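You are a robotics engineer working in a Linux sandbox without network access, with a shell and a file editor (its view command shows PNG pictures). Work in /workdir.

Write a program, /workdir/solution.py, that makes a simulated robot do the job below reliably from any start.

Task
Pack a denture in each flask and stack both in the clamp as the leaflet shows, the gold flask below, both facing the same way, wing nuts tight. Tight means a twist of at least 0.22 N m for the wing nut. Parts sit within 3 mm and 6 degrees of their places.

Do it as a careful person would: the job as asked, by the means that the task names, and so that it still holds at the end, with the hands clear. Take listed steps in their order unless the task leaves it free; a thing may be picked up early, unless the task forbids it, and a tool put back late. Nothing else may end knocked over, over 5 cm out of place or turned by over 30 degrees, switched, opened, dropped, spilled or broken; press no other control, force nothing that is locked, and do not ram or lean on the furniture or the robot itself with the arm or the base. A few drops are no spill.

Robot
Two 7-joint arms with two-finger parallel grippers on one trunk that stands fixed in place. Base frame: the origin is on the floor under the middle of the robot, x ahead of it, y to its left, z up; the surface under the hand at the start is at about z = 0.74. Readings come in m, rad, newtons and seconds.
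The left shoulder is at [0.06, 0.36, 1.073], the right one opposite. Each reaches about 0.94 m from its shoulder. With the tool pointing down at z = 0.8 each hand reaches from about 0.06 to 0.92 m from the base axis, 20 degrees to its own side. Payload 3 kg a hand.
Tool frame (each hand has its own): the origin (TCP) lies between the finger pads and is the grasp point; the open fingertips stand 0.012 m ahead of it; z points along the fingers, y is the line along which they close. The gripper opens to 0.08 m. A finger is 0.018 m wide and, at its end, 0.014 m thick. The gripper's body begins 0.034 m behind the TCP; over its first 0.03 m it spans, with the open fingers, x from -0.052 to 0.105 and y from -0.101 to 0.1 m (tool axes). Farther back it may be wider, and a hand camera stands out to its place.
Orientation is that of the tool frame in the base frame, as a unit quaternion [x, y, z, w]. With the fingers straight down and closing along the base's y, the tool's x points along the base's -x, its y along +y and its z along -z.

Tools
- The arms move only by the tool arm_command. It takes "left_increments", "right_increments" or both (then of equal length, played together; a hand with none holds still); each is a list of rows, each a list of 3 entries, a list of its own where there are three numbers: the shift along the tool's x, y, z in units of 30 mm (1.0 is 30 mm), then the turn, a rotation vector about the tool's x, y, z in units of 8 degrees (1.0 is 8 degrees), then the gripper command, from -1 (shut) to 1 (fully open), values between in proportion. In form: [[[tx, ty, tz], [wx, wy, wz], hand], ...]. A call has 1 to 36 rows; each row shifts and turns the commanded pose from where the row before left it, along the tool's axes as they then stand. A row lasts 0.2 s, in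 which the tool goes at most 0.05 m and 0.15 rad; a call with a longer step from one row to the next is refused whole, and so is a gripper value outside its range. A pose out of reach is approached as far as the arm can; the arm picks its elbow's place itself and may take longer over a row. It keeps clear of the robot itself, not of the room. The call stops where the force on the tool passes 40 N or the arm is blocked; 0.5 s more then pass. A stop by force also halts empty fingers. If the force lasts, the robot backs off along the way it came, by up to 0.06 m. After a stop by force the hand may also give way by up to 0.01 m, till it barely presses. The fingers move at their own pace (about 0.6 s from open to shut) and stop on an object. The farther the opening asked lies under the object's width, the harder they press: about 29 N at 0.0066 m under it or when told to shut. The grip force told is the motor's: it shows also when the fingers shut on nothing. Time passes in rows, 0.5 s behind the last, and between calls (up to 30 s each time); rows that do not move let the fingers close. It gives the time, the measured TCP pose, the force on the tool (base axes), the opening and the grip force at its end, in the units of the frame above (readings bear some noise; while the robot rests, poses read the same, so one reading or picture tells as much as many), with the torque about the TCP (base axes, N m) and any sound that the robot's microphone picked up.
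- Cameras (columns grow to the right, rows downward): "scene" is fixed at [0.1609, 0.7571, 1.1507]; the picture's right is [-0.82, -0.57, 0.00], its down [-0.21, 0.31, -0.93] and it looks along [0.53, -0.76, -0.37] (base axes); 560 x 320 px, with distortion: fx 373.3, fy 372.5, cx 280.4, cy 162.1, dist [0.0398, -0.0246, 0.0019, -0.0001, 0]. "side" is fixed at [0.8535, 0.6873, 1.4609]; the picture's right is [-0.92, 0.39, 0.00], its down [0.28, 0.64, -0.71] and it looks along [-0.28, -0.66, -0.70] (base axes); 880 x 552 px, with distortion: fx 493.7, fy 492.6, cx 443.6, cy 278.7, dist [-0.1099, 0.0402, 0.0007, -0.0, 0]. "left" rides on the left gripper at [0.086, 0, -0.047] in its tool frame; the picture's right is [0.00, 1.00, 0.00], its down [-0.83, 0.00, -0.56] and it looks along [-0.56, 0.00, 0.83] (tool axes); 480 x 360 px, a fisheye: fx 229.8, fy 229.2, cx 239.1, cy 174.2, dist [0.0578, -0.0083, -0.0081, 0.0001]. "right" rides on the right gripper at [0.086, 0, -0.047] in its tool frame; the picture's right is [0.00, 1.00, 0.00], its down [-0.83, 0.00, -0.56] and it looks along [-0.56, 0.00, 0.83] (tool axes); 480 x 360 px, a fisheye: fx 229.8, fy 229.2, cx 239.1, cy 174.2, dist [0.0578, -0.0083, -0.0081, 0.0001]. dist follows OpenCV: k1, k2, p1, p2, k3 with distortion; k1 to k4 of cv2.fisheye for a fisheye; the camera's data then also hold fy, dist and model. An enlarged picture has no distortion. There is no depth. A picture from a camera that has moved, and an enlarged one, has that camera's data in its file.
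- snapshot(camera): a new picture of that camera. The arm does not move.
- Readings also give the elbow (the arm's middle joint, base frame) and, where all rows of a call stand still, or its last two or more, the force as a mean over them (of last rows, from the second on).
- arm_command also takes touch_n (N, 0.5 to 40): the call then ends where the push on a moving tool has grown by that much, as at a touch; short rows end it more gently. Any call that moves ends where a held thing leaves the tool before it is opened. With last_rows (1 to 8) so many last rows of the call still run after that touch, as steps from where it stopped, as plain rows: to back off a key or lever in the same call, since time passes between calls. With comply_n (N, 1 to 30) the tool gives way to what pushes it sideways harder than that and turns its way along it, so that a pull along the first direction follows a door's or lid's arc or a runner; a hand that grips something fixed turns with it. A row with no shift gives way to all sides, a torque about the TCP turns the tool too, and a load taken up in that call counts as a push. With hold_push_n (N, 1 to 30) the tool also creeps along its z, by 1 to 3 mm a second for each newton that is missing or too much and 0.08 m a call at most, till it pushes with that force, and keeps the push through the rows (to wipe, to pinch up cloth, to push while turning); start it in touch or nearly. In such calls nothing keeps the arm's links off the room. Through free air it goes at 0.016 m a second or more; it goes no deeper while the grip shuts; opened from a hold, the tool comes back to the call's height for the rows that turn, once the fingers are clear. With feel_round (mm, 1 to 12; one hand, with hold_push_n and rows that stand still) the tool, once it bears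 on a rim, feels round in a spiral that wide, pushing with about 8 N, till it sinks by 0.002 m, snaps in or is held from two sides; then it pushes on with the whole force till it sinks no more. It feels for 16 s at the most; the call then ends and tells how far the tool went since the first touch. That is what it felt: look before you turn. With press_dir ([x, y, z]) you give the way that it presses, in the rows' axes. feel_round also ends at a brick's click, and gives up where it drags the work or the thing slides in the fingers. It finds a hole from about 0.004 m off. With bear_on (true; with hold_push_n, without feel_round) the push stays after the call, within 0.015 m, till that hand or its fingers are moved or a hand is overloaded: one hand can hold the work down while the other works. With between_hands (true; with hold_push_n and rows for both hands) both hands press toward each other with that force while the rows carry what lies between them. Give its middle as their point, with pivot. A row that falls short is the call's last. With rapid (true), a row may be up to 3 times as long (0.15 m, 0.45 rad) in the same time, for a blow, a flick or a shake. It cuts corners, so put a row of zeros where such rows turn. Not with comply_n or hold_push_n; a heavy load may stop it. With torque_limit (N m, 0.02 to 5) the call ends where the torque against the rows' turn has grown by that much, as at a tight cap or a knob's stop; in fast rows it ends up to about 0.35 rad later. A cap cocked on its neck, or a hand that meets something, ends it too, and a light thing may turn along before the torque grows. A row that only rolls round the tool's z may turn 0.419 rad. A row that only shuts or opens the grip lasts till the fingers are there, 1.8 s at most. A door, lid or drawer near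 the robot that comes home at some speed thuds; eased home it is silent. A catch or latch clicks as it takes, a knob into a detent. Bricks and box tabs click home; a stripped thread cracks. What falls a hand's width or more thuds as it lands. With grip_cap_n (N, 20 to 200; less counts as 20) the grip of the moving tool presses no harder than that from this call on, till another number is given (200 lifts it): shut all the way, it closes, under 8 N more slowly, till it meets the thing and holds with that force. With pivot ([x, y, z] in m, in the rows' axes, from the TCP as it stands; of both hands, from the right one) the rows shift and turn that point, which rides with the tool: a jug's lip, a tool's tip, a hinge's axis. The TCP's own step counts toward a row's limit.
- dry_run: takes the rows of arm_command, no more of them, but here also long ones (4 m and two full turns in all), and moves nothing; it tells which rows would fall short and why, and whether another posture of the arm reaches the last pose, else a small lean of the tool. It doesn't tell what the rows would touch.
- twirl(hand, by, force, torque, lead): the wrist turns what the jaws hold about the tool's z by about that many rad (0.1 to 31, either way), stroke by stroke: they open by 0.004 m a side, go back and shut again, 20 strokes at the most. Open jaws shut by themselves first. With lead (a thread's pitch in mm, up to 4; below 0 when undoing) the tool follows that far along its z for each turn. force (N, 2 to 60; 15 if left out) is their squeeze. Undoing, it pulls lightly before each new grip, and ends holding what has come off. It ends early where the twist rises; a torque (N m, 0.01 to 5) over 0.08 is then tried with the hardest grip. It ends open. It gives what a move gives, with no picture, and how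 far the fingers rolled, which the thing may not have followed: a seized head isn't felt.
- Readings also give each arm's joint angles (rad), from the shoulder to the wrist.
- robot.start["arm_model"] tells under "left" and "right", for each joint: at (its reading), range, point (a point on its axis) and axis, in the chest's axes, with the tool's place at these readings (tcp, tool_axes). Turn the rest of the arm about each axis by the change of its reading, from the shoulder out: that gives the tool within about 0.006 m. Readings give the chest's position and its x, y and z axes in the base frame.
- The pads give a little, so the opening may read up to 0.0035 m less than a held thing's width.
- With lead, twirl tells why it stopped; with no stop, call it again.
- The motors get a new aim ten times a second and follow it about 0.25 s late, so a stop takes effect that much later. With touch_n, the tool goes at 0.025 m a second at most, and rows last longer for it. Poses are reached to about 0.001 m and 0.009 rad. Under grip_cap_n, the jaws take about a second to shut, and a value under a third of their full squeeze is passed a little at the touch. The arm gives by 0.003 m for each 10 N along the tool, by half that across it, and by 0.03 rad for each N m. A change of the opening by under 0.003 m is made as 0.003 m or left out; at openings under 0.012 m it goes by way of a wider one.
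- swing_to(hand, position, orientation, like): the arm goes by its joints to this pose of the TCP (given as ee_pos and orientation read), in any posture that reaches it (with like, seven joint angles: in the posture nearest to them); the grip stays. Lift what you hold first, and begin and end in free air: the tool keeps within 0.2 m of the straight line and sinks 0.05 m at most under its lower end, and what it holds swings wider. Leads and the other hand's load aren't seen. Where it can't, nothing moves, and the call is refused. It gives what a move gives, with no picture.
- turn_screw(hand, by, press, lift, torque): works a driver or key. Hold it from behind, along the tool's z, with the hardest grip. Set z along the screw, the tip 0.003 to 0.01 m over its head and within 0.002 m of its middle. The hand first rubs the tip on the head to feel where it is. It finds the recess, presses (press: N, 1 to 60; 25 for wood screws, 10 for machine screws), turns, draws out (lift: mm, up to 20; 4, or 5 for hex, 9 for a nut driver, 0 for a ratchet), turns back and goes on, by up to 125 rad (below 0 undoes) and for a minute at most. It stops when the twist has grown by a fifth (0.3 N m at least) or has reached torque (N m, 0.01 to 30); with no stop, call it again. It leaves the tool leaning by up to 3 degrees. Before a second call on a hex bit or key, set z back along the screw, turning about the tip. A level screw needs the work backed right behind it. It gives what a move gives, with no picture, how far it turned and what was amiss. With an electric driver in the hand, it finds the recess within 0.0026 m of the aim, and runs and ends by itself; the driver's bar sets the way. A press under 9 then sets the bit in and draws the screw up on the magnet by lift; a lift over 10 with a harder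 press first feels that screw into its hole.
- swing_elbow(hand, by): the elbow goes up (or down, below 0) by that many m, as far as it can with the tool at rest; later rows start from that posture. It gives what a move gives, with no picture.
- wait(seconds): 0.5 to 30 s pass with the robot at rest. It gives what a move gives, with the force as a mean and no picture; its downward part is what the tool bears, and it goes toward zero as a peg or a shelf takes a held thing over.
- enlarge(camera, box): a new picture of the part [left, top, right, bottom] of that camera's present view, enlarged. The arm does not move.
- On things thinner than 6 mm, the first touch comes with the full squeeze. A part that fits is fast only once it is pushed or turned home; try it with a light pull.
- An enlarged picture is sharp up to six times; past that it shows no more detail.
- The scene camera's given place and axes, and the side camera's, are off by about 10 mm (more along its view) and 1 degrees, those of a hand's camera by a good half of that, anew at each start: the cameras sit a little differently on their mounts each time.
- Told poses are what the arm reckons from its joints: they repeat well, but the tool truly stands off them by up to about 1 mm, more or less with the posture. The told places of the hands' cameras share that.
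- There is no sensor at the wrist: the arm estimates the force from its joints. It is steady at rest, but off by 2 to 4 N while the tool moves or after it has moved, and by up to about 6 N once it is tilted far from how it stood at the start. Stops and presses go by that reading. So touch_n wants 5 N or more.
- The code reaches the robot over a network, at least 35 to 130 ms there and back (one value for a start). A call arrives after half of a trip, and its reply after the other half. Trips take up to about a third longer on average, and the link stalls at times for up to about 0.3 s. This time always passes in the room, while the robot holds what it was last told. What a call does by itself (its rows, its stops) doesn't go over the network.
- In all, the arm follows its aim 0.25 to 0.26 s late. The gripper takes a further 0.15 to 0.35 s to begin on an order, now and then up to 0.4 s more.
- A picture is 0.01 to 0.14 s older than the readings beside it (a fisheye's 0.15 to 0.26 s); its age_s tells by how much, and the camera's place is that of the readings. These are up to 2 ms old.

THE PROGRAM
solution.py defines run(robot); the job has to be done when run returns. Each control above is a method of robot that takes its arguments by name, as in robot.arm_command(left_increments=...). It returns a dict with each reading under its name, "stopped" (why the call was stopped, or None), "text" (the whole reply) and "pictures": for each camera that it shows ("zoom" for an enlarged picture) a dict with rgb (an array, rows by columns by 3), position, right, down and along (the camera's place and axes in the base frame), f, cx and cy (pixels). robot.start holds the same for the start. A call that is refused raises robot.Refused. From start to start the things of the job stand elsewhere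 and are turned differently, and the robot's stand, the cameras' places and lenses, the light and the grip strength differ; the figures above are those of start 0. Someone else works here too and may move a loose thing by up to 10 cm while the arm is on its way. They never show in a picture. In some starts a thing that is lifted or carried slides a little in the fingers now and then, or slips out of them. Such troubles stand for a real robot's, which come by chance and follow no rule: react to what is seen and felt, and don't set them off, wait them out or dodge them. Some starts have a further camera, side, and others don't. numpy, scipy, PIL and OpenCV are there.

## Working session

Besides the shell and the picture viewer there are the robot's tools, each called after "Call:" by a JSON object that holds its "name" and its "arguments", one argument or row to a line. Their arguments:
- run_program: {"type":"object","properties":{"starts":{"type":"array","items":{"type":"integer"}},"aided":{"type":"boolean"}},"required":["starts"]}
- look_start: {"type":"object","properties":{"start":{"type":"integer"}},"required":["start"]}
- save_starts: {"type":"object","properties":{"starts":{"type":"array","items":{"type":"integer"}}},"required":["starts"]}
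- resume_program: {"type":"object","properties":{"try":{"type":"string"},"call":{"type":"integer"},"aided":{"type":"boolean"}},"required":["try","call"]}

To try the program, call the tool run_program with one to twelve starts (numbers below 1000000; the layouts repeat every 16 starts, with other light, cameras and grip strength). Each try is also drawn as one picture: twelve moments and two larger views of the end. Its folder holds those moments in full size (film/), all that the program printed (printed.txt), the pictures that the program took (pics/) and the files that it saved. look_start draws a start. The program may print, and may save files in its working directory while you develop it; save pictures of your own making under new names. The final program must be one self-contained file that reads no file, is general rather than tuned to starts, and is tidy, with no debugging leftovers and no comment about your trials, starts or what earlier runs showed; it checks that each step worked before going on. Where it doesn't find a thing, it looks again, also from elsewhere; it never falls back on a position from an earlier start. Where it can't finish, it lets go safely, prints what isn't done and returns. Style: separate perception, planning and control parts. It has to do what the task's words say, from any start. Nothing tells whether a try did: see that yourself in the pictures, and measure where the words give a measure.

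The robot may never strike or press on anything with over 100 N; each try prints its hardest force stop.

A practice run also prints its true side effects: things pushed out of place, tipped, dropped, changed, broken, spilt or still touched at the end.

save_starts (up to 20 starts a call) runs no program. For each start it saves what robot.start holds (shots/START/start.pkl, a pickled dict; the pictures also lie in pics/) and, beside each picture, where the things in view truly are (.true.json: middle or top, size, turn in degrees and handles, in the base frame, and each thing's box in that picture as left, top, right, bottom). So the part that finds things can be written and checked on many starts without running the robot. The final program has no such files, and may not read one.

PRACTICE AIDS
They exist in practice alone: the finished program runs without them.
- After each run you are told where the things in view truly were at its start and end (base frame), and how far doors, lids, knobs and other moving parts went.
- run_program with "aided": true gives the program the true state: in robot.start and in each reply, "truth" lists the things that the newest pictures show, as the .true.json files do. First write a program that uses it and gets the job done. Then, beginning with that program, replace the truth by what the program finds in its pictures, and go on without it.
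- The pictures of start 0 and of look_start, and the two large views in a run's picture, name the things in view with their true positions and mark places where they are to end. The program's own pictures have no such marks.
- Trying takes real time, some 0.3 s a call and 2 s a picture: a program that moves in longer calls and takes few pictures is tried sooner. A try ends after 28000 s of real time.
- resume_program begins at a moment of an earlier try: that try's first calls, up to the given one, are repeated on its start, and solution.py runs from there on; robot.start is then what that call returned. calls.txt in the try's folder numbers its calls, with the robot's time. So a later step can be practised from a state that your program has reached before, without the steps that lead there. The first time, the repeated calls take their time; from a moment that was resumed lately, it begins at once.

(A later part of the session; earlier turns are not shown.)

```bash
cd /workdir; cat src/30_plan.py
```

```text
# =============================================================================
# Planning
# =============================================================================

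DOWN = turn(y=np.pi)                    # the tool pointing down, its camera toward the robot
OUTWARD = {"left": 1, "right": -1}
UPPER_ARM, UPPER_CRANK = 0.3266, 14.63 * DEG
FOREARM, FOREARM_CRANK = 0.3928, 12.13 * DEG
WRIST_RISE, WRIST_OFFSET = 0.207, 0.088
ROLL_MIDDLE, ROLL_SPAN = -0.785, 2.7    # of the last joint, a margin left
PAD_TIP, PAD_HALF_WIDTH = 12 * MM, 9 * MM
THREAD_LEAD = 1.25 * MM / (2 * np.pi)
POST_TOP = TABLE_Z + POST_HEIGHT * MM
HAND_BOXES = MM * np.array([
    [(-23, -101, -100), (23, 101, -34)],    # palm
    [(-32, -40, -104), (32, 40, -64)],      # flange
    [(-53, -16, -88), (0, 16, -46)],        # block opposite the camera
    [(20, -5, -105), (90, 5, -55)],         # camera stalk
    [(73, -12, -76), (106, 12, -34)],       # camera
    [(-26, -88, -140), (26, 88, -100)]])    # guiding grip


def finger_boxes(gap):
    one = MM * np.array([[(-9, 0, -6.5), (9, 14.5, 11)], [(-10, 8, -15), (10, 21, -6.5)],
                         [(-10.5, 11, -36), (10.5, 25.5, -15)]]) + (0, gap / 2, 0)
    return np.concatenate([one, np.sort(one * (1, -1, 1), axis=1)])


def box_corners(boxes):
    return np.array([corner for box in boxes for corner in itertools.product(*box.T)])


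def box_clearance(boxes, points):
    """The least distance of points (one in each column) from any of the boxes."""
    return (abs(points - boxes.mean(1)[..., None]) - np.ptp(boxes, axis=1)[..., None] / 2).max(1).min(initial=1.0)


def cylinder_clearance(middle, axis, radius, half_length, points):
    points = points - middle[:, None]
    along = axis @ points
    return np.maximum(np.sqrt(abs((points ** 2).sum(0) - along ** 2)) - radius, abs(along) - half_length).min(initial=1.0)


HAND_CORNERS = box_corners(HAND_BOXES)


def shoulder_of(side):
    return np.array([0.06, 0.36 * OUTWARD[side], 1.073])


class Posture:
    """How an arm, elbow upright, stands for a pose of its tool."""

    def __init__(self, side, tool):
        mirror, axis = OUTWARD[side], tool[:3, 2]
        flange = tool[:3, 3] - WRIST_RISE * axis - shoulder_of(side)

        def solve(roll):
            """For angles of the last joint: how far the wrist's hinge is off square to the forearm, and the rest."""
            link = -np.outer(np.cos(roll), tool[:3, 0]) - np.outer(mirror * np.sin(roll), tool[:3, 1])
            hinge = np.outer(np.cos(roll), tool[:3, 1]) - np.outer(mirror * np.sin(roll), tool[:3, 0])
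            x, y, z = (flange - WRIST_OFFSET * link).T
            bearing, rise, stretch = np.arctan2(y, x), np.arctan2(z, np.hypot(x, y)), np.sqrt(x * x + y * y + z * z)
            upper, lower = (np.arccos(np.clip((near ** 2 + stretch ** 2 - far ** 2) / (2 * near * stretch), -1, 1))
                            for near, far in ((UPPER_ARM, FOREARM), (FOREARM, UPPER_ARM)))
            lift, pitch = np.pi / 2 - rise - upper - UPPER_CRANK, rise - lower - FOREARM_CRANK
            forearm = np.stack([np.cos(bearing) * np.cos(pitch), np.sin(bearing) * np.cos(pitch), np.sin(pitch)], 1)
            twist = np.arctan2(hinge[:, 2] / np.cos(pitch), hinge[:, 1] * np.cos(bearing) - hinge[:, 0] * np.sin(bearing))
            joints = np.stack([-mirror * bearing, lift, 0 * roll, np.pi / 2 - lift - pitch, -mirror * twist,
                               np.arctan2((forearm * link).sum(1), forearm @ axis), roll], 1)
            return (forearm * hinge).sum(1), joints, stretch, link, hinge, forearm

        rolls, step = np.linspace(ROLL_MIDDLE - np.pi, ROLL_MIDDLE + np.pi, 49, retstep=True)
        miss = solve(rolls)[0]
        roots = np.flatnonzero(miss[:-1] * miss[1:] <= 0)
        _, joints, stretch, *axes = solve(rolls[roots] - step * miss[roots] / np.diff(miss)[roots])
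        roll = abs(joints[:, 6] - ROLL_MIDDLE)
        across = max(-mirror * tool[1, 3], 0)
        allowed = ((stretch > 0.22) & (stretch < 0.708) & (roll < ROLL_SPAN) & (joints[:, 5] > -0.4)
                   & (abs(joints[:, 4]) < 1.9) & (across < 0.14))
        strain = ((np.maximum(stretch - 0.66, 0) / 0.04) ** 2 + (np.maximum(roll - 2.0, 0) / 0.45) ** 2
                  + (np.maximum(abs(joints[:, 4]) - 0.8, 0) / 0.6) ** 2 + 3 * across)
        best = np.argmin(strain - 1000 * allowed)
        self.reachable, self.stretch, self.strain, self.joints = allowed[best], stretch[best], strain[best], joints[best]
        self.link, hinge, self.forearm = (vectors[best] @ tool[:3, :3] for vectors in axes)
        self.hinge = -mirror * hinge        # toward the side on which the forearm bulges

    def clearance(self, points):
        """The least distance of points, given in the tool frame, from the wrist and the forearm."""
        axis = np.array([0, 0, 1.0])
        flange = -WRIST_RISE * axis
        wrist = flange - WRIST_OFFSET * self.link
        solids = [(flange, axis, 0.045, 0.11), ((flange + wrist) / 2, axis, 0.048, 0.05),
                  (wrist + 0.035 * self.hinge, self.hinge, 0.049, 0.092),
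                  (wrist - 0.1 * self.forearm + 0.085 * self.hinge, self.forearm, 0.046, 0.1),
                  (wrist - 0.2 * self.forearm, self.forearm, 0.06, 0.1)]
        return min(cylinder_clearance(*solid, points) for solid in solids) if points.size else 1.0


class Surroundings:
    """The obstacles that matter to a hand at work near a point."""

    def __init__(self, obstacles, point, margin=2.5 * MM):
        apart, height = np.linalg.norm(obstacles[:, :2] - point[:2], axis=1), obstacles[:, 2] - TABLE_Z
        self.close = obstacles[apart < 0.11]
        self.near = obstacles[(apart < 0.2) & (height > 0.008)]
        self.tall = obstacles[(apart < 0.5) & (height > 0.07)]
        self.margin, self.costs = margin, {}

    def cost(self, side, tool, gap):
        """How awkward a pose of the tool is; infinite if it is out of reach or the arm would touch something."""
        key = side, gap, *np.round(tool.ravel(), 4)
        if key not in self.costs:
            self.costs[key] = self.assess(side, tool, finger_boxes(gap))
        return self.costs[key]

    def assess(self, side, tool, fingers):
        def local(points, above=0.0):
            return np.ascontiguousarray(apply(inverse(tool), points[points[:, 2] > above]).T)

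        _, rightmost, hand_z = apply(tool, HAND_CORNERS).min(0)
        finger_z = tool[2, 3] + (fingers * tool[2, :3]).min(1).sum(1).min()
        if min(finger_z + 2.5 * MM, hand_z) < TABLE_Z + self.margin or rightmost < BENCH[0, 1] - 0.01:
            return np.inf
        finger_room = box_clearance(fingers, local(self.close, finger_z - 0.5 * MM))
        posture = finger_room > self.margin - 2.2 * MM and Posture(side, tool)
        if not (posture and posture.reachable):
            return np.inf
        room = min(hand_z - TABLE_Z + 3 * MM, box_clearance(HAND_BOXES, local(self.near, hand_z - 0.014)),
                   posture.clearance(local(self.tall)))
        above = room > self.margin and Posture(side, at_least(tool, POST_TOP + 0.08))
        if not above or above.stretch > 0.712:
            return np.inf
        return (posture.strain + min(6 * (above.joints[6] - posture.joints[6]) ** 2, 6) + 4 * max(-tool[2, 0], 0)
                + 4 * max(1 - finger_room / 0.005, 0) ** 2 + 6 * max(1 - room / 0.014, 0) ** 2 + 12 * max(1 - room / 0.006, 0))


@dataclass(frozen=True)
class Grip:
    """A way to pinch a part, in its frame, in millimetres and degrees."""
    at: tuple               # the middle between the two contacts
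    direction: float        # along which the fingers close
    width: float
    height: float           # how far the pinched faces reach above the contacts
    depth: float            # how far the fingertips may reach below them
    cost: float = 0.0


def wall_grips(z, height, depth, narrow):
    """Pinches of a flask's wall; its narrow facets cost extra."""
    facets = [(0, 38.6, 90, 0), (0, -38.6, 90, narrow)]
    for side in (-1, 1):
        facets += [(side * 18.8, -35.3, side * -68.7, 2 * narrow), (side * 32.4, -25.8, side * -40.6, 2 * narrow),
                   (side * 42.6, 10, 0, narrow)]
    return [Grip((x, y, z), direction, 7, height, depth, cost) for x, y, direction, cost in facets]


def ridge_grips(z, depth, extra):
    return [Grip((0, 1, z), 90, 45.5 + extra, 2.5, depth), Grip((0, 8, z), 0, 51 + extra, 2.5, depth, 0.3)] + [
        Grip((side * -3.9, 3.2, z), side * -50.7, 53.5 + extra, 2.5, depth, 0.2) for side in (-1, 1)]


def round_grips(z, width, height, depth, cost=0.0):
    return [Grip((0, 0, z), direction, width, height, depth, cost) for direction in range(0, 180, 15)]


GRIPS = {
    BOTTOM: wall_grips(23, 3, 8.5, 0.5),
    TOP: wall_grips(32.5, 1, 3.7, 2.5),
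    LID: [Grip((0, 0, 15.5), 90, 14.8, 1.5, 3), Grip((0, 0, 15.5), 0, 32.8, 1.5, 3, 0.5)],
    MOULD: ridge_grips(23.5, 3.4, 0),
    DENTURE: ridge_grips(5.5, 3.8, 5.4),
    DISC: round_grips(9, 12, 2, 4.2),
    BAR: [Grip((x, 0, 6), 90, 40, 2, 4.5, abs(x) / 7) for x in range(-60, 61, 15)],
    SPRING: round_grips(15, 18, 4, 12),
    WASHER: round_grips(3.5, 24, 3, 2.8),
    BOARD: [replace(grip, at=(side * x, y, 14)) for grip in round_grips(14, 6.2, 2, 3.4)
            for x, y in ((42, -20), (66, 20)) for side in (-1, 1)],
    NUT: [Grip((0, 0, 5), 90, 17, 4, 4.2), Grip((0, 0, 16.5), 0, 36.2, 2, 12, 1.0)],
}


@dataclass
class Pinch:
    """How a part is taken: where the tool stands, and how the part then sits in the tool frame."""
    side: str
    grip: Grip
    tool: np.ndarray
    held: np.ndarray
    opening: float
    cost: float

    @property
    def way_up(self):
        """The steepest way in which the pads slide off the part."""
        return unit((0, 0, 1) - self.tool[2, 1] * self.tool[:3, 1])


def release_opening(grip):
    return max(grip.width + 6, 14) * MM


def distrust(thing, tool):
    """What it costs to reach for a thing much as in a try that failed."""
    return sum(15 * max(1 - np.linalg.norm(turn_between(tool, failed)) / (30 * DEG), 0)
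               for failed in thing.failures if distance(tool, failed) < 0.025)


def pinches(thing, grip, attitudes, offsets):
    """Ways to realise a grip. An attitude is a lean about the pads' axis and two skews of that axis, in degrees."""
    at = np.array(grip.at) * MM
    ground = thing.pose if thing.kind.small else shift(z=TABLE_Z)       # a large part has floors of its own
    depths = (1, 4, 9) if tilt_of(ground) > 8 * DEG else (grip.depth, 0.6 * grip.depth)
    depths = {min(depth * MM, apply(ground, at)[2] - TABLE_Z - 0.6 * MM) for depth in depths}
    for flip, (lean, spin, skew) in itertools.product((-90, 90), attitudes):
        square = shift(*at) @ turn(z=(grip.direction + flip) * DEG) @ DOWN
        on_thing = square @ turn(skew * DEG, 0, spin * DEG) @ turn(y=lean * DEG)
        tool = thing.pose @ on_thing
        rise_x, rise_y, rise_z = (ground @ on_thing)[2, :3]
        if max(rise_z, tool[2, 2]) > -np.cos(61 * DEG) or abs(rise_y) > 0.6:
            continue
        sides = [side for side in SIDES if Posture(side, tool @ shift(z=-PAD_TIP)).reachable]
        awkward = (grip.cost + min((lean / 25) ** 2, 5) + (abs(spin) + abs(skew)) / 4 + 3 * (1 + rise_z) + 8 * abs(rise_y)
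                   + distrust(thing, tool))
        for depth, aside in itertools.product(depths, np.array(offsets) * MM):
            room = depth - (PAD_HALF_WIDTH - aside) * abs(rise_x) - (grip.width / 2 + 17) * MM * abs(rise_y)
            cover = min(room / -rise_z + 1.5 * MM * abs(rise_x), 12 * MM)
            hold = cover + (grip.height - grip.width / 2 * np.sin(abs(skew) * DEG)) * MM
            if hold > 1.5 * MM:
                reach = shift(aside * np.copysign(1, rise_x), 0, cover - PAD_TIP)
                for side, (slack, extra) in itertools.product(sides, ((10, 0.0), (5, 2.5))):
                    yield Pinch(side, grip, tool @ reach, inverse(square @ turn(y=lean * DEG) @ reach),
                                max(grip.width + slack, 14) * MM, awkward + abs(aside) * 100 + 12 * MM / hold + extra)


def plan_pinch(thing, obstacles, onward, square=False):
    """The easiest way to take a thing, counting what onward(pinch, limit) asks for letting it go."""
    if not thing.kind.period and tilt_of(thing.pose) > 4 * DEG:
        thing.pose = thing.pose @ turn(z=np.arctan2(thing.pose[2, 1], thing.pose[2, 0]))
    skews = list(itertools.product((0, 7), range(-21, 22, 7))) if thing.kind.small else [(0, 0)]
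    plain = [(lean, 0, 0) for lean in (0, -10, 10, -22, 22, -35, 35)], (0, 3.5)
    fine = [(lean, *skew) for lean in range(-180, 180, 5) for skew in skews], (0, -3.5, 3.5, -6.5, 6.5)
    origin = Surroundings(obstacles, thing.middle)
    best, best_cost = None, np.inf
    for search in [([(0, 0, 0)], (0,))] if square else (plain, fine):
        choices = [pinch for grip in GRIPS[thing.kind][:1 if square else None] for pinch in pinches(thing, grip, *search)]
        for pinch in sorted(choices, key=lambda pinch: pinch.cost):
            if pinch.cost > best_cost - 0.3:
                break
            cost = pinch.cost + origin.cost(pinch.side, pinch.tool, pinch.opening)
            if cost < best_cost:
                cost += onward(pinch, best_cost - cost)
            if cost < best_cost:
                best, best_cost = replace(pinch, cost=cost), cost
        if best_cost < 10:
            break
    return best


class Places:
    """Poses in which a part may be let go, as (pose, cost) pairs."""

    def __init__(self, poses, obstacles, margin=2.5 * MM):
        self.poses = poses
        self.around = cache(lambda x, y: Surroundings(obstacles, (x, y), margin))

    def best(self, side, grip, held, limit=np.inf):
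        """The cost and pose that suit a part held so; no pose if none costs less than the limit."""
        chosen = None
        for pose, cost in self.poses:
            if cost < limit:
                cost += self.around(*pose[:2, 3].round(2)).cost(side, pose @ inverse(held), release_opening(grip))
            if cost < limit:
                limit, chosen = cost, pose
        return (np.inf if chosen is None else limit), chosen

    def cost(self, pinch, limit):
        return self.best(pinch.side, pinch.grip, pinch.held, limit)[0]


def twins(kind, pose):
    """The poses in which a part may be let go for a seat, with costs. Some fall shut from a slant, as on a hinge."""
    edge, height = {DISC: (20, 0), LID: (42, 6.8)}.get(kind, (0, 0))
    targets = []
    for slant in (0, -7, 7, -11, 11, -15, 15) if edge else (0,):
        hinge = shift(0, -np.sign(slant) * edge * MM, height * MM)
        targets += [(pose @ hinge @ turn(x=slant * DEG) @ inverse(hinge) @ turn(z=yaw), abs(slant) / 4 + slant / 30)
                    for yaw in np.arange(0, 2 * np.pi - 1e-6, kind.period or 15 * DEG)]
    return targets


def free_spots(side, obstacles, radius, count=5):
    """Bare places on the table that an arm reaches with ease, the best first."""
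    spots = grid_moves((0.16, 0.2), 0.02, np.eye(3)[:2]) + (0.55, 0.14 * OUTWARD[side], TABLE_Z)
    room = cKDTree(obstacles[:, :2]).query(spots[:, :2])[0] - radius
    headroom = cKDTree(obstacles[obstacles[:, 2] > TABLE_Z + 0.05, :2]).query(spots[:, :2])[0]
    merit = np.minimum(room, 0.04) + 0.5 * np.minimum(headroom, 0.14) - 0.15 * np.maximum(abs(spots[:, 1]), 0.08)
    usable = room > min(0.008, room.max() - MM)
    chosen = []
    for spot in spots[usable][np.argsort(-merit[usable])]:
        if len(chosen) < count and all(np.linalg.norm(spot - other) > 0.11 for other in chosen):
            chosen.append(spot)
    return chosen


def landings(kind, grip, held):
    """Poses over the origin in which a part held so can be let go on a table, with costs; the uprightest first."""
    hand = np.vstack([HAND_CORNERS, box_corners(finger_boxes(release_opening(grip)))])
    options = []
    for lean in np.arange(-60, 61, 2.5):
        tool = DOWN @ turn(y=lean * DEG)
        pose = tool @ held
        foot, lowest = apply(pose, kind.mesh.corners)[:, 2].min(), apply(tool, hand)[:, 2].min() - 0.1 * MM
        options.append((shift(*-apply(pose, kind.mesh.middle)[:2], -min(foot, lowest)) @ pose,
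                        tilt_of(pose) / DEG / 3 + (lean / 40) ** 2 + 300 * max(foot - lowest, 0)))
    return sorted(options, key=lambda option: option[1])


def resting_places(side, kind, grip, held, obstacles):
    """Where a part held so can be stood on the table."""
    spots = free_spots(side, obstacles, kind.mesh.radius + 0.01)
    return Places([(shift(*spot) @ turn(z=yaw * DEG) @ pose, 3 * cost + 0.4 * rank)
                   for pose, cost in landings(kind, grip, held)[:20]
                   for rank, spot in enumerate(spots) for yaw in range(0, 360, 30)], obstacles, 0)


def plan_detour(thing, obstacles):
    """The easiest way to take a thing and stand it on the table."""
    return plan_pinch(thing, obstacles, lambda pinch, _: landings(thing.kind, pinch.grip, pinch.held)[0][1])


def hemmed_in(thing, detour):
    """Whether its surroundings leave no way, or for a small part only a risky one, to take a thing."""
    return detour is None or thing.kind.small and detour.cost > 16 and detour.cost > plan_detour(thing, np.zeros((0, 3))).cost + 5


def plan_haul(thing, board, scene, moves, limit):
    """How to slide the board, by one of the moves, so that a thing on or against it costs less than the limit to take."""
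    riders = scene.riders(board, 0.5)
    cargo = highest(np.vstack([part.surface for part in [board] + riders if part is not thing]), 3 * MM)
    staying = scene.obstacles(board, thing, *riders)
    heavy = cKDTree(scene.obstacles(board, *(part for part in scene.loose if part.kind.small))[:, :2])
    best, best_cost = None, np.inf
    for move in moves:
        moved = replace(board, pose=nudged(board.pose, move))
        pushed = [part for part in scene.loose if part.kind.small and part not in riders and part.overlap(moved) > 0]
        if thing in pushed or heavy.query(moved.surface[:, :2])[0].min() < 3 * MM:
            continue
        pose = nudged(thing.pose, move * (thing in riders))
        if thing not in riders and tilt_of(pose) < 75 * DEG:
            pose = levelled(pose, TABLE_Z)
        after = plan_detour(replace(thing, pose=pose, failures=()), np.vstack([staying, cargo + move]))
        there = Surroundings(staying, moved.middle)
        pinch = after and after.cost < limit and plan_pinch(board, scene.obstacles(board), lambda pinch, _: np.mean(
            [there.cost(pinch.side, nudged(pinch.tool, share * move), pinch.opening) for share in (0.33, 0.66, 1)]))
        if pinch and after.cost + pinch.cost + 4 * len(pushed) < best_cost:
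            best, best_cost = (pinch, move), after.cost + pinch.cost + 4 * len(pushed)
    return best


def plan_sweep(thing, obstacles, length=0.035):
    """How shut fingers can push a thing toward the open: the side, and the tool's first and last pose."""
    body = thing.surface
    foot, top = body[:, 2].min(), body[:, 2].max()
    before, after = Surroundings(np.vstack([obstacles, body]), thing.middle), Surroundings(obstacles, thing.middle)
    low, tall = (cKDTree(obstacles[obstacles[:, 2] > z, :2]) for z in (foot + 4 * MM, TABLE_Z + 0.06))
    tips = box_corners(finger_boxes(0)[::3])
    leans = [np.eye(4)] + [turn(*rim * lean * DEG) for lean in (15, 30, 45) for rim in circle(1, count=8)]
    options = []
    for way in np.arange(0, 360, 30) * DEG:
        ahead = turn(z=way)[:3, 0]
        track = thing.middle[:2] + np.outer((0, length / 2, length), ahead[:2])
        room, headroom = low.query(track)[0] - thing.kind.mesh.radius, tall.query(track)[0]
        if room[1:].min() < min(room[0], 0) + MM:
            continue
        gain = 200 * min(room[2], 0.02) + 100 * (headroom[2] - headroom[0]) - 2 * ahead[0]
        for z, lean, quarter in itertools.product(np.linspace(foot + 3.5 * MM, top - 3 * MM, 3), leans, range(4)):
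            tool = lean @ turn(z=way + quarter * np.pi / 2) @ DOWN
            corners = apply(tool, tips)
            back = ((body[body[:, 2] > z - 4 * MM] - thing.middle) @ ahead).min() - (corners @ ahead).max() - 4 * MM
            start = shift(*(thing.middle + back * ahead)[:2], z - corners[:, 2].min()) @ tool
            options.append((300 * (z - foot) + 10 * (1 - lean[2, 2]) + distrust(thing, start) - gain, start, ahead))
    best, best_cost = None, np.inf
    for (cost, start, ahead), side in itertools.product(sorted(options, key=lambda option: option[0]), SIDES):
        end = nudged(start, (length + 4 * MM) * ahead)
        for around, tool in ((before, start), (after, end)):
            if cost < best_cost:
                cost += around.cost(side, raised(tool, -3.4 * MM), 0)
        if cost < best_cost:
            best, best_cost = (side, start, end), cost
    return best


def middle_spin(side, point):
    """The spin of a tool at this point that leaves the last joint in the middle of its range."""
    x, y, _ = point - shoulder_of(side)
    return np.arctan2(y, x) + OUTWARD[side] * ROLL_MIDDLE


def lean_and_spin(side, tool):
    """A tool's attitude as a lean from the vertical and a spin that the last joint can follow."""
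    axis = np.cross((0, 0, -1), tool[:3, 2])
    lean = unit(axis) * np.arccos(np.clip(-tool[2, 2], -1, 1))
    middle = middle_spin(side, tool[:3, 3])
    return np.r_[lean[:2], middle + wrap(yaw_of(turn(*-lean) @ tool @ DOWN) - middle)]


class Linkage:
    """An arm's joints, as the robot describes them."""

    def __init__(self, side, start):
        self.side, self.chest = side, shift(*start["chest position"])
        self.model = {name: np.array(values) for name, values in start["arm_model"][side].items()}

    def tool_at(self, joints):
        pose = self.chest
        for point, axis, angle in zip(self.model["point"], self.model["axis"], joints - self.model["at"]):
            pose = pose @ shift(*point) @ turn(*axis * angle) @ shift(*-point)
        return pose @ pose_of(self.model["tool_axes"].T, self.model["tcp"])

    def joints_for(self, tool, bound_for):
        """Joint angles for a pose, such that the arm goes on from there to another with its elbow upright."""
        def miss(joints):
            pose = self.tool_at(joints)
            return np.r_[(pose - tool)[:3, 3], 0.3 * turn_between(tool, pose), 0.005 * (joints - wished)]

        low, high = self.model["range"].T
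        wished = np.clip(Posture(self.side, bound_for).joints, low + 0.25, high - 0.25)
        return least_squares(miss, wished, bounds=(low + 0.2, high - 0.2)).x

    def way(self, start, end):
        """The tool's poses while the joints go straight from one posture to another."""
        return [self.tool_at(joints) for joints in np.linspace(start, end, 14)[1:-1]]


def plan_stroke(side, nut):
    """Where the tool takes a nut on its post, and how far the wrist can then turn it."""
    last = middle_spin(side, nut[:3, 3]) - np.pi / 2
    angle = (yaw_of(nut) - last - 0.7) % np.pi + 0.7
    return shift(*nut[:3, 3]) @ shift(z=PAD_TIP + 2.5 * MM) @ turn(z=last + angle) @ DOWN, angle


def path_between(side, start, end, step, turn_step=0.13):
    """Poses along a straight line, the wrist turning the way that keeps it off its limit."""
    first, last = (np.r_[pose[:3, 3], lean_and_spin(side, pose)] for pose in (start, end))
    if abs(wrap(last[5] - first[5])) < 1.0:
        last[5] = first[5] + wrap(last[5] - first[5])
    count = int(max(distance(start, end) / step, np.linalg.norm(last[3:] - first[3:]) * 1.05 / turn_step)) + 1
    return [shift(*state[:3]) @ turn(*state[3:5]) @ turn(z=state[5]) @ DOWN
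            for state in np.linspace(first, last, count + 1)[1:]]


@dataclass
class Step:
    """One picture of the leaflet: a part, and how it sits on the part of an earlier step."""
    kind: Kind
    colour: str
    support: int            # how many steps back; 0 for the clamp
    rise: float             # above the support's foot, mm
    entry: float = 0.0      # how far above its seat the part first meets the stack, mm
    posts: tuple = ()       # the posts that it slides over


def leaflet_steps():
    steps = []
    for colour, support, rise in (("gold", 0, 14), ("silver", 1, 11.8)):
        steps += [Step(BOTTOM, colour, support, rise, 8), Step(DISC, "gold", 1, 8.8, 5), Step(MOULD, "gold", 2, 13, 20),
                  Step(DENTURE, "red", 1, 19.3, 8), Step(TOP, colour, 4, 27, 23), Step(LID, colour, 1, 29.2, 7)]
    steps.append(Step(BAR, "blue", 1, 11.8, posts=(0, 1)))
    steps += [Step(SPRING, "red", 1 + post, 11.8, posts=(post,)) for post in (0, 1)]
    steps += [Step(WASHER, "silver", 2, 22, posts=(post,)) for post in (0, 1)]
    return steps + [Step(NUT, "gold", 2, 14.4, posts=(post,)) for post in (0, 1)]
```

```bash
cd /workdir; cat src/00_head.py src/15_shapes.py src/40_arm.py
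```

```text
"""Pack two denture flasks, stack them in the clamp and tighten the wing nuts.

Sections: geometry, shapes, perception, planning, control, and the job itself.
Poses are 4 x 4 matrices in metres; shapes are drawn in millimetres.
"""

import itertools
from collections import Counter
from contextlib import suppress
from dataclasses import dataclass, replace
from functools import cache, cached_property

import cv2
import numpy as np
from scipy.ndimage import map_coordinates
from scipy.optimize import least_squares
from scipy.spatial import cKDTree
from scipy.spatial.transform import Rotation

MM = 0.001
DEG = np.pi / 180
TABLE_Z = 0.74
SIDES = ("left", "right")


# =============================================================================
# Geometry
# =============================================================================

def shift(x=0.0, y=0.0, z=0.0):
    pose = np.eye(4)
    pose[:3, 3] = x, y, z
    return pose


def turn(x=0.0, y=0.0, z=0.0):
    """The pose that turns by the rotation vector (x, y, z)."""
    pose = np.eye(4)
    pose[:3, :3] = cv2.Rodrigues(np.array([x, y, z], float))[0]
    return pose


def pose_of(rotation, position):
    pose = shift(*position)
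    pose[:3, :3] = rotation
    return pose


def inverse(pose):
    return pose_of(pose[:3, :3].T, -pose[:3, :3].T @ pose[:3, 3])


def apply(pose, points):
    return np.asarray(points) @ pose[:3, :3].T + pose[:3, 3]


def unit(vectors):
    return vectors / (np.linalg.norm(vectors, axis=-1, keepdims=True) + 1e-15)


def wrap(angle, period=2 * np.pi):
    return (angle + period / 2) % period - period / 2


def yaw_of(pose):
    return np.arctan2(pose[1, 0] - pose[0, 1], pose[0, 0] + pose[1, 1])


def tilt_of(pose):
    return np.arccos(np.clip(pose[2, 2], -1, 1))


def turn_between(first, second):
    """The rotation vector, in outer axes, that takes one pose to another."""
    return Rotation.from_matrix(second[:3, :3] @ first[:3, :3].T).as_rotvec()


def distance(first, second):
    return np.linalg.norm(first[:3, 3] - second[:3, 3])


def nudged(pose, move=(0, 0, 0), spin=(0, 0, 0)):
    """A pose moved, and turned about its own origin, both in outer axes."""
    return pose_of(turn(*spin)[:3, :3] @ pose[:3, :3], pose[:3, 3] + move)


def raised(pose, height):
    return nudged(pose, (0, 0, height))


def at_least(pose, z):
    return raised(pose, max(z - pose[2, 3], 0))


def levelled(pose, z):
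    return shift(*pose[:2, 3], z) @ turn(z=yaw_of(pose))


def finger_faces(gap):
    """Both fingers in the tool frame."""
    def section(half_width, inner, outer, z):
        return np.array([(half_width, inner, z), (half_width, outer, z), (-half_width, outer, z),
                         (-half_width, inner, z)]) + (0, gap / MM / 2, 0)
    pad = [section(8.94, 0.5, 9.42, -6.3), section(8.94, 0.5, 9.42, 9.3)]
    plate = [section(8.94, 9.44, 14.35, -6.3), section(8.94, 9.44, 14.25, 9.3)]
    shank = [section(10.3, 17.6, 25.35, -37), section(10.3, 17.6, 25.35, -23), section(8.94, 8.1, 15.6, -6.31)]
    root = [section(10.3, 11.6, 17.58, -37), section(10.3, 11.6, 17.58, -24.4), section(10.3, 13.1, 15.7, -23)]
    faces = skin(pad) + skin(plate) + skin(shank) + skin(root)
    return faces + [face * (-1, -1, 1) for face in faces]


FLASK_OUTLINE = mirrored([(11, -42), (29, -35), (41, -21), (46, -4), (46, 32), (36, 42)])
RIDGE_OUTLINE = mirrored([(8, -22), (19, -13), (25, 0), (26, 19), (21, 24)])
GUM_OUTLINE = inset(RIDGE_OUTLINE, -2.8)
POST_X = 62.0
POST_HEIGHT = 205.5


def boss_faces(foot, top):
    return loft(clipped_box(32.8, 14.8, 3), [(0, foot), (0, top - 1.4), (1.4, top)], (False, True))


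def ring_faces(profile):
    """A closed profile of (radius, height) pairs, turned about the z axis."""
    return skin([np.c_[circle(radius), np.full(24, z)] for radius, z in profile + profile[:1]], (False, False))


def clamp_faces():
    faces = loft(clipped_box(164, 103.6, 14), [(0, 0), (0, 13), (1, 14)]) + boss_faces(14, 21.6)
    for x in (-POST_X, POST_X):
        profile = [(-4, 14), (-4, 18.4), (0, 18.4), (0, POST_HEIGHT - 1), (1, POST_HEIGHT)]
        faces += loft(circle(3.95, x, 0, 16), profile, (False, True))
    return faces


def board_faces():
    faces = loft(clipped_box(164, 76, 4), [(0, 0), (0, 9.8)])
    for (x, y), side in itertools.product([(42, -20), (22, 20), (66, 20)], (-1, 1)):
        faces += loft(circle(3.1, side * x, y, 16), [(0, 9.8), (0, 17.3)], (False, True))
    return faces


def bottom_faces():
    wall = [(0, 0), (0, 26.4), (0.6, 27), (3, 27), (3, 32.2), (4, 33.2), (5.3, 33.2), (6.2, 32.3), (8.2, 13)]
    return (loft(FLASK_OUTLINE, wall, (False, False))
            + loft(circle(20.4), [(-1, 13), (0, 12), (0, 8.7)], (False, False))
            + loft(clipped_box(34, 16, 3.3), [(0, 8.7), (0, 0)], (False, False)))


def bar_faces():
    faces = loft(clipped_box(159.7, 39.7, 9), [(0, 0), (0, 11.6)])
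    for x in (-POST_X, POST_X):
        faces += loft(circle(4.8, x), [(0, 11.61), (0, 0)], (False, False))
    return faces


def nut_faces():
    x, z = np.array([(8.3, 2.6), (14.9, 5.3), (18.1, 16.7), (16.8, 19), (11.4, 19.9), (7.1, 12)]).T
    wing = skin([np.c_[x, np.full(6, y), z] for y in (1.85, -1.85)])
    return ring_faces([(4.3, 0), (9, 0), (7.4, 12), (4.3, 12)]) + wing + [face * (-1, -1, 1) for face in wing]


@dataclass(eq=False)
class Kind:
    """A sort of part. Its frame stands on its foot, with y toward a flask's flat side."""
    name: str
    faces: list
    level: float            # height of the face that shows best from above, mm
    period: float           # turn after which it looks the same; 0 if round
    swatch: tuple           # radius and height at which its colour shows, mm
    colours: tuple          # one entry for each piece of this kind
    screens: tuple = ()     # triangles round parts whose edges aren't drawn

    @cached_property
    def mesh(self):
        return Mesh(self.faces, self.screens)

    @property
    def height(self):
        return self.mesh.corners[:, 2].max()

    @property
    def small(self):
        return self in (SPRING, WASHER, NUT)

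    def yaws(self, step):
        return np.arange(0, self.period - 1e-6, step) if self.period else [0.0]


CLAMP = Kind("clamp", clamp_faces(), 13.5, np.pi, (35, 14), ("any",))
BOARD = Kind("peg board", board_faces(), 9.8, 2 * np.pi, (15, 10), ("any",))
BOTTOM = Kind("flask bottom", bottom_faces(), 33, 2 * np.pi, (27, 13), ("gold", "silver"))
TOP = Kind("flask top", loft(FLASK_OUTLINE, [(0, 0), (0, 35.5), (0.5, 36), (5.6, 36), (6.6, 35), (6.6, 28)]),
           36, 2 * np.pi, (41, 36), ("gold", "silver"))
LID = Kind("flask lid", loft(FLASK_OUTLINE, [(8, 0), (7, 1), (7, 6.8), (0, 6.8), (0, 10.6), (1, 11.6)])
           + boss_faces(11.6, 19.3), 11, 2 * np.pi, (30, 11.6), ("gold", "silver"))
DISC = Kind("knock-out disc", loft(circle(20, count=32), [(0.45, 0.55), (0, 4)])
            + loft(circle(6), [(0, 4), (0, 12.3), (1, 13.3)], (False, True)), 4, 0, (15, 4), ("gold", "gold"))
MOULD = Kind("plaster mould", loft(FLASK_OUTLINE, [(9.4, 0), (8.4, 1), (7, 19)])
             + loft(RIDGE_OUTLINE, [(0, 19), (0.7, 25.9), (1.1, 26.3)], (False, True)),
             19, 2 * np.pi, (12, 26), ("gold", "gold"))
DENTURE = Kind("denture", loft(GUM_OUTLINE, [(0, 0), (0.8, 9)]), 9, 2 * np.pi, (8, 10), ("red", "red"),
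               Mesh(loft(GUM_OUTLINE, [(4, 9.1), (6, 16)])).triangles)
BAR = Kind("pressure bar", bar_faces(), 11.6, np.pi, (12, 12), ("blue",))
SPRING = Kind("spring", ring_faces([(5.2, 0), (8.95, 0), (8.95, 22), (5.2, 22)]), 22, 0, (7, 15), ("red", "red"))
WASHER = Kind("washer", ring_faces([(5.1, 0), (11.3, 0), (11.95, 0.65), (11.95, 6.35), (11.3, 7), (5.1, 7)]),
              7, 0, (8.5, 7), ("silver", "silver"))
NUT = Kind("wing nut", nut_faces(), 12, np.pi, (6, 9), ("gold", "gold"))
POST = Kind("post", loft(circle(3.95), [(0, -45), (0, -1), (1, 0)], (False, True)), 0, 0, (2, 0), ("silver", "silver"))
KINDS = (BOARD, BOTTOM, TOP, LID, MOULD, DENTURE, BAR, DISC, SPRING, NUT, WASHER)


# =============================================================================
# Control
# =============================================================================

class Mishap(Exception):
    """Something turned out other than planned; the job looks again and retries."""


@dataclass
class Load:
    """What a hand holds, and its pose in the tool frame."""
    thing: Thing
    grip: Grip
    pose: np.ndarray


class Arm:
    def __init__(self, robot, side):
        self.robot, self.side = robot, side
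        self.reply = robot.start
        self.lens = robot.snapshot(camera=side)["pictures"][side]
        self.linkage = Linkage(side, robot.start)
        self.mount = NOMINAL_MOUNT
        self.opening = self.gap
        self.load = None

    def reading(self, name):
        return np.array(self.reply[f"{self.side}_{name}"])

    @property
    def gap(self):
        return float(self.reading("finger_gap"))

    @property
    def joints(self):
        return self.reading("joint angles")

    @property
    def tool(self):
        return pose_of(Rotation.from_quat(self.reading("orientation")).as_matrix(), self.reading("ee_pos"))

    @property
    def hand(self):
        """The triangles of the palm and the fingers, a little enlarged, in the tool frame."""
        return np.concatenate([PALM.triangles, Mesh(finger_faces(self.gap - 1.5 * MM)).triangles * (1.05, 1.03, 1.1)])

    @property
    def pushing(self):
        return np.linalg.norm(self.reading("force")) > 14

    def send(self, steps, **guards):
        """Play steps given in the tool frame. Returns whether a guard or an obstacle ended them early."""
        jaws = float(np.clip(self.opening / 0.04 - 1, -1, 1))
        rows = [[(step[:3, 3] / 0.03).tolist(), (turn_between(np.eye(4), step) / (8 * DEG)).tolist(), jaws]
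                for step in steps]
        for first in range(0, len(rows), 36):
            if self.take_reply(self.robot.arm_command(**{f"{self.side}_increments": rows[first:first + 36]}, **guards)):
                return True
        return False

    def take_reply(self, reply):
        """Note the readings after a motion. Returns why it was stopped, if it was."""
        self.reply = reply
        if self.load:
            thing = self.load.thing
            thing.pose = self.tool @ self.load.pose
            if self.gap < min(0.3 * self.load.grip.width, 2.5) * MM:
                self.load = None
                raise Mishap(f"the {thing.kind.name} slipped out of the fingers")
            if "left the tool" in (reply["stopped"] or ""):
                self.send([np.eye(4)] * 6)
                raise Mishap(f"the {thing.kind.name} slid in the fingers")
        return reply["stopped"]

    def move(self, *waypoints, step=0.045, **guards):
        """Go through the waypoints. Without guards, being stopped is a mishap."""
        poses = [self.tool]
        for waypoint in waypoints:
            poses += path_between(self.side, poses[-1], waypoint, step)
        stopped = self.send([inverse(here) @ there for here, there in zip(poses, poses[1:])], **guards)
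        if stopped and not guards:
            raise Mishap(f"the {self.side} arm was stopped: {self.reply['stopped']}")
        return stopped

    def creep(self, *waypoints):
        """Go slowly where there is little room, and stop at a touch."""
        if self.move(*waypoints, step=0.01, touch_n=14) or self.pushing:
            raise Mishap(f"something is in the way of the {self.side} hand")

    def settle(self, goal, tolerance=0.4 * MM):
        """Go to a pose in free air, correcting what the joints' friction leaves over."""
        for _ in range(4):
            self.move(goal, step=0.025)
            if self.pushing:
                raise Mishap(f"something is in the way of the {self.side} hand")
            if np.linalg.norm((self.tool - goal)[:2, 3]) < tolerance and distance(self.tool, goal) < 1.5 * MM:
                return
        if distance(self.tool, goal) > 3 * MM:
            raise Mishap(f"the {self.side} arm can't reach its goal")

    def clear_height(self, tool):
        """The height at which a tool of this attitude, and its load, pass over the posts."""
        points = HAND_CORNERS
        if self.load:
            points = np.vstack([points, apply(self.load.pose, self.load.thing.kind.mesh.corners)])
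        return max(POST_TOP + 0.025 - (points @ tool[2, :3]).min(), POST_TOP + 0.055)

    def rise_to(self, height):
        if self.tool[2, 3] < height - 0.004:
            self.move(at_least(self.tool, height))

    def swing(self, goal, joints):
        """Go to a pose by the joints, which keeps the elbow upright; by rows along that way if that is refused."""
        try:
            if self.take_reply(self.robot.swing_to(hand=self.side, position=goal[:3, 3].tolist(), like=joints.tolist(),
                                                   orientation=Rotation.from_matrix(goal[:3, :3]).as_quat().tolist())):
                raise Mishap(f"the {self.side} arm was stopped: {self.reply['stopped']}")
        except self.robot.Refused:
            self.move(*(at_least(pose, self.clear_height(pose)) for pose in self.linkage.way(self.joints, joints)), goal)

    def travel(self, goal, bound_for=None):
        """Go up, over everything, and down to the goal, in a posture that suits the pose that is to follow."""
        bound_for = goal if bound_for is None else bound_for
        height = max(self.clear_height(self.tool), self.clear_height(goal))
        self.rise_to(height)
        joints = self.linkage.joints_for(at_least(goal, height), bound_for)
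        if np.linalg.norm((self.tool - goal)[:2, 3]) < 0.11 and abs(joints - self.joints).max() < 0.5:
            self.move(at_least(goal, height), goal, step=0.025)
            return
        sag = max(0, *(self.clear_height(pose) - pose[2, 3] for pose in self.linkage.way(self.joints, joints)))
        self.rise_to(self.tool[2, 3] + sag)
        above = raised(at_least(goal, height), sag)
        self.swing(above, self.linkage.joints_for(above, bound_for))
        if distance(self.tool, goal) > 4 * MM or not self.load and abs(self.gap - self.opening) > 2 * MM:
            self.move(goal, step=0.02)

    def park(self):
        goal = shift(0.38, 0.38 * OUTWARD[self.side], 1.06) @ DOWN
        if distance(self.tool, goal) > 0.04:
            self.travel(goal)

    def open_to(self, opening):
        self.opening, self.load = opening, None
        self.send([np.eye(4)])

    def enlarge(self, middle, half):
        """A picture of a square part of the hand camera's view."""
        height, width = self.lens["rgb"].shape[:2]
        middle = np.clip(middle, half, (width - half, height - half))
        shot = self.robot.enlarge(camera=self.side, box=[*(middle - half).tolist(), *(middle + half).tolist()])
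        shot = shot["pictures"]["zoom"]
        axes = Rotation.from_matrix(np.stack([shot["right"], shot["down"], shot["along"]], 1)).as_matrix()
        tool = pose_of(axes @ NOMINAL_MOUNT[:3, :3].T, self.reading("ee_pos"))
        return Picture(shot["rgb"], shot["f"], (shot["cx"], shot["cy"]), tool @ self.mount, apply(tool, self.hand))

    def sees(self, tool, points):
        """The share of the points that neither the hand nor its load would hide, with the tool in this pose."""
        triangles = np.concatenate([self.hand, apply(self.load.pose, self.load.thing.kind.mesh.triangles)])
        return 1 - hidden(apply(inverse(tool @ self.mount), points), apply(inverse(self.mount), triangles)).mean()

    def look(self, points, margin):
        """A picture that frames the points with a margin round them."""
        points = (points[:, None] + grid_moves([margin] * 3, margin) * 0.8).reshape(-1, 3)
        local = apply(inverse(self.tool @ self.mount), points)
        angles = np.minimum(np.arctan2(np.hypot(local[:, 0], local[:, 1]), local[:, 2]), 1.2)
        angles *= np.polyval([*self.lens["dist"][::-1], 1], angles ** 2)
        pixels = unit(local[:, :2]) * angles[:, None] * self.lens["f"] + (self.lens["cx"], self.lens["cy"])
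        low, high = np.clip([pixels.min(0), pixels.max(0)], (35, 10), (445, 325))
        half = np.clip((high - low).max() / 2, 40, 130)
        return self.enlarge(np.minimum((low + high) / 2, (445 - half, 325 - half)), half)

    def look_at(self, thing, margin=8 * MM):
        return self.look(apply(thing.pose, thing.kind.mesh.corners), margin)

    def calibrate(self):
        """Find where the hand's camera really sits by looking at the fingers."""
        for lean in (50, 35, 20):
            self.move(shift(0.36, 0.22 * OUTWARD[self.side], 1.06) @ turn(y=lean * DEG) @ DOWN)
            shots = []
            for opening in (0.02, 0.08):
                self.open_to(opening)
                self.open_to(opening)
                for finger in (-1, 1):
                    picture = self.enlarge((self.lens["cx"] + finger * 2350 * (opening / 2 + 0.01), 280), 65)
                    shots.append((Picture(picture.rgb, picture.focal, picture.centre, NOMINAL_MOUNT), self.gap))
            fit = calibrate_mount(shots)
            if fit.score > 0.7:
                self.mount = fit.pose
                return
        raise Mishap(f"the {self.side} camera doesn't show the fingers")

    def survey(self, offset):
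        """Triples of pictures that cover this arm's half of the bench."""
        self.opening = 0.08
        triples = []
        for x, y, lean, row in ((0.42, 0.115, 18, 110), (0.58, 0.115, 14, 110), (0.69, 0.115, 0, 125),
                                (0.72, 0.34, 2, 120), (0.58, 0.34, 14, 110), (0.42, 0.34, 18, 110)):
            triples.append([])
            for back, aside in ((0, 0), (0, 0.04), (0.04, 0)):
                eye = shift(x - back - offset, (y + aside - offset) * OUTWARD[self.side], 1.09)
                self.travel(eye @ turn(y=lean * DEG) @ DOWN @ shift(*-NOMINAL_MOUNT[:3, 3]))
                triples[-1].append(self.enlarge((240, row), 100))
        return triples

    def check_load(self, blockers):
        """Measure how the load sits in the fingers."""
        kind, believed = self.load.thing.kind, self.load.pose
        pinch = apply(believed, np.array(self.load.grip.at) * MM)

        def look(margin):
            picture = self.look_at(self.load.thing, margin)
            return picture.variant(blockers, picture.pose @ inverse(self.mount))

        def search(picture, sags, span, play):
            guesses = [shift(*pinch) @ turn(x * DEG, y * DEG) @ shift(*-pinch) @ believed for x, y in sags]
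            return locate(kind.mesh, [picture], guesses, (span, 2 * MM, span),
                          [span / 8, 0.3 * MM, span / 5, play, play, 2 * DEG], 4, np.array(self.load.grip.at) * MM)

        close = look(7 * MM)
        fits = [search(close, [(0, 0)], 3 * MM, play) for play in (0.02 * DEG, 3 * DEG)]
        if plainest(fits).score < 0.55:
            wide = look(18 * MM)
            fits += [search(wide, [(0, 0)], 12 * MM, 0.5 * DEG),
                     search(wide, itertools.product(range(-21, 22, 7), range(-42, 43, 7)), 12 * MM, 4 * DEG)]
        fit = plainest(fits)
        if fit.score < (0.36 if fit is fits[0] else 0.46):
            raise Mishap(f"the {kind.name} can't be made out in the fingers")
        self.load.pose = nearest_twin(kind, fit.pose, believed)
        self.load.thing.pose = self.tool @ self.load.pose
```

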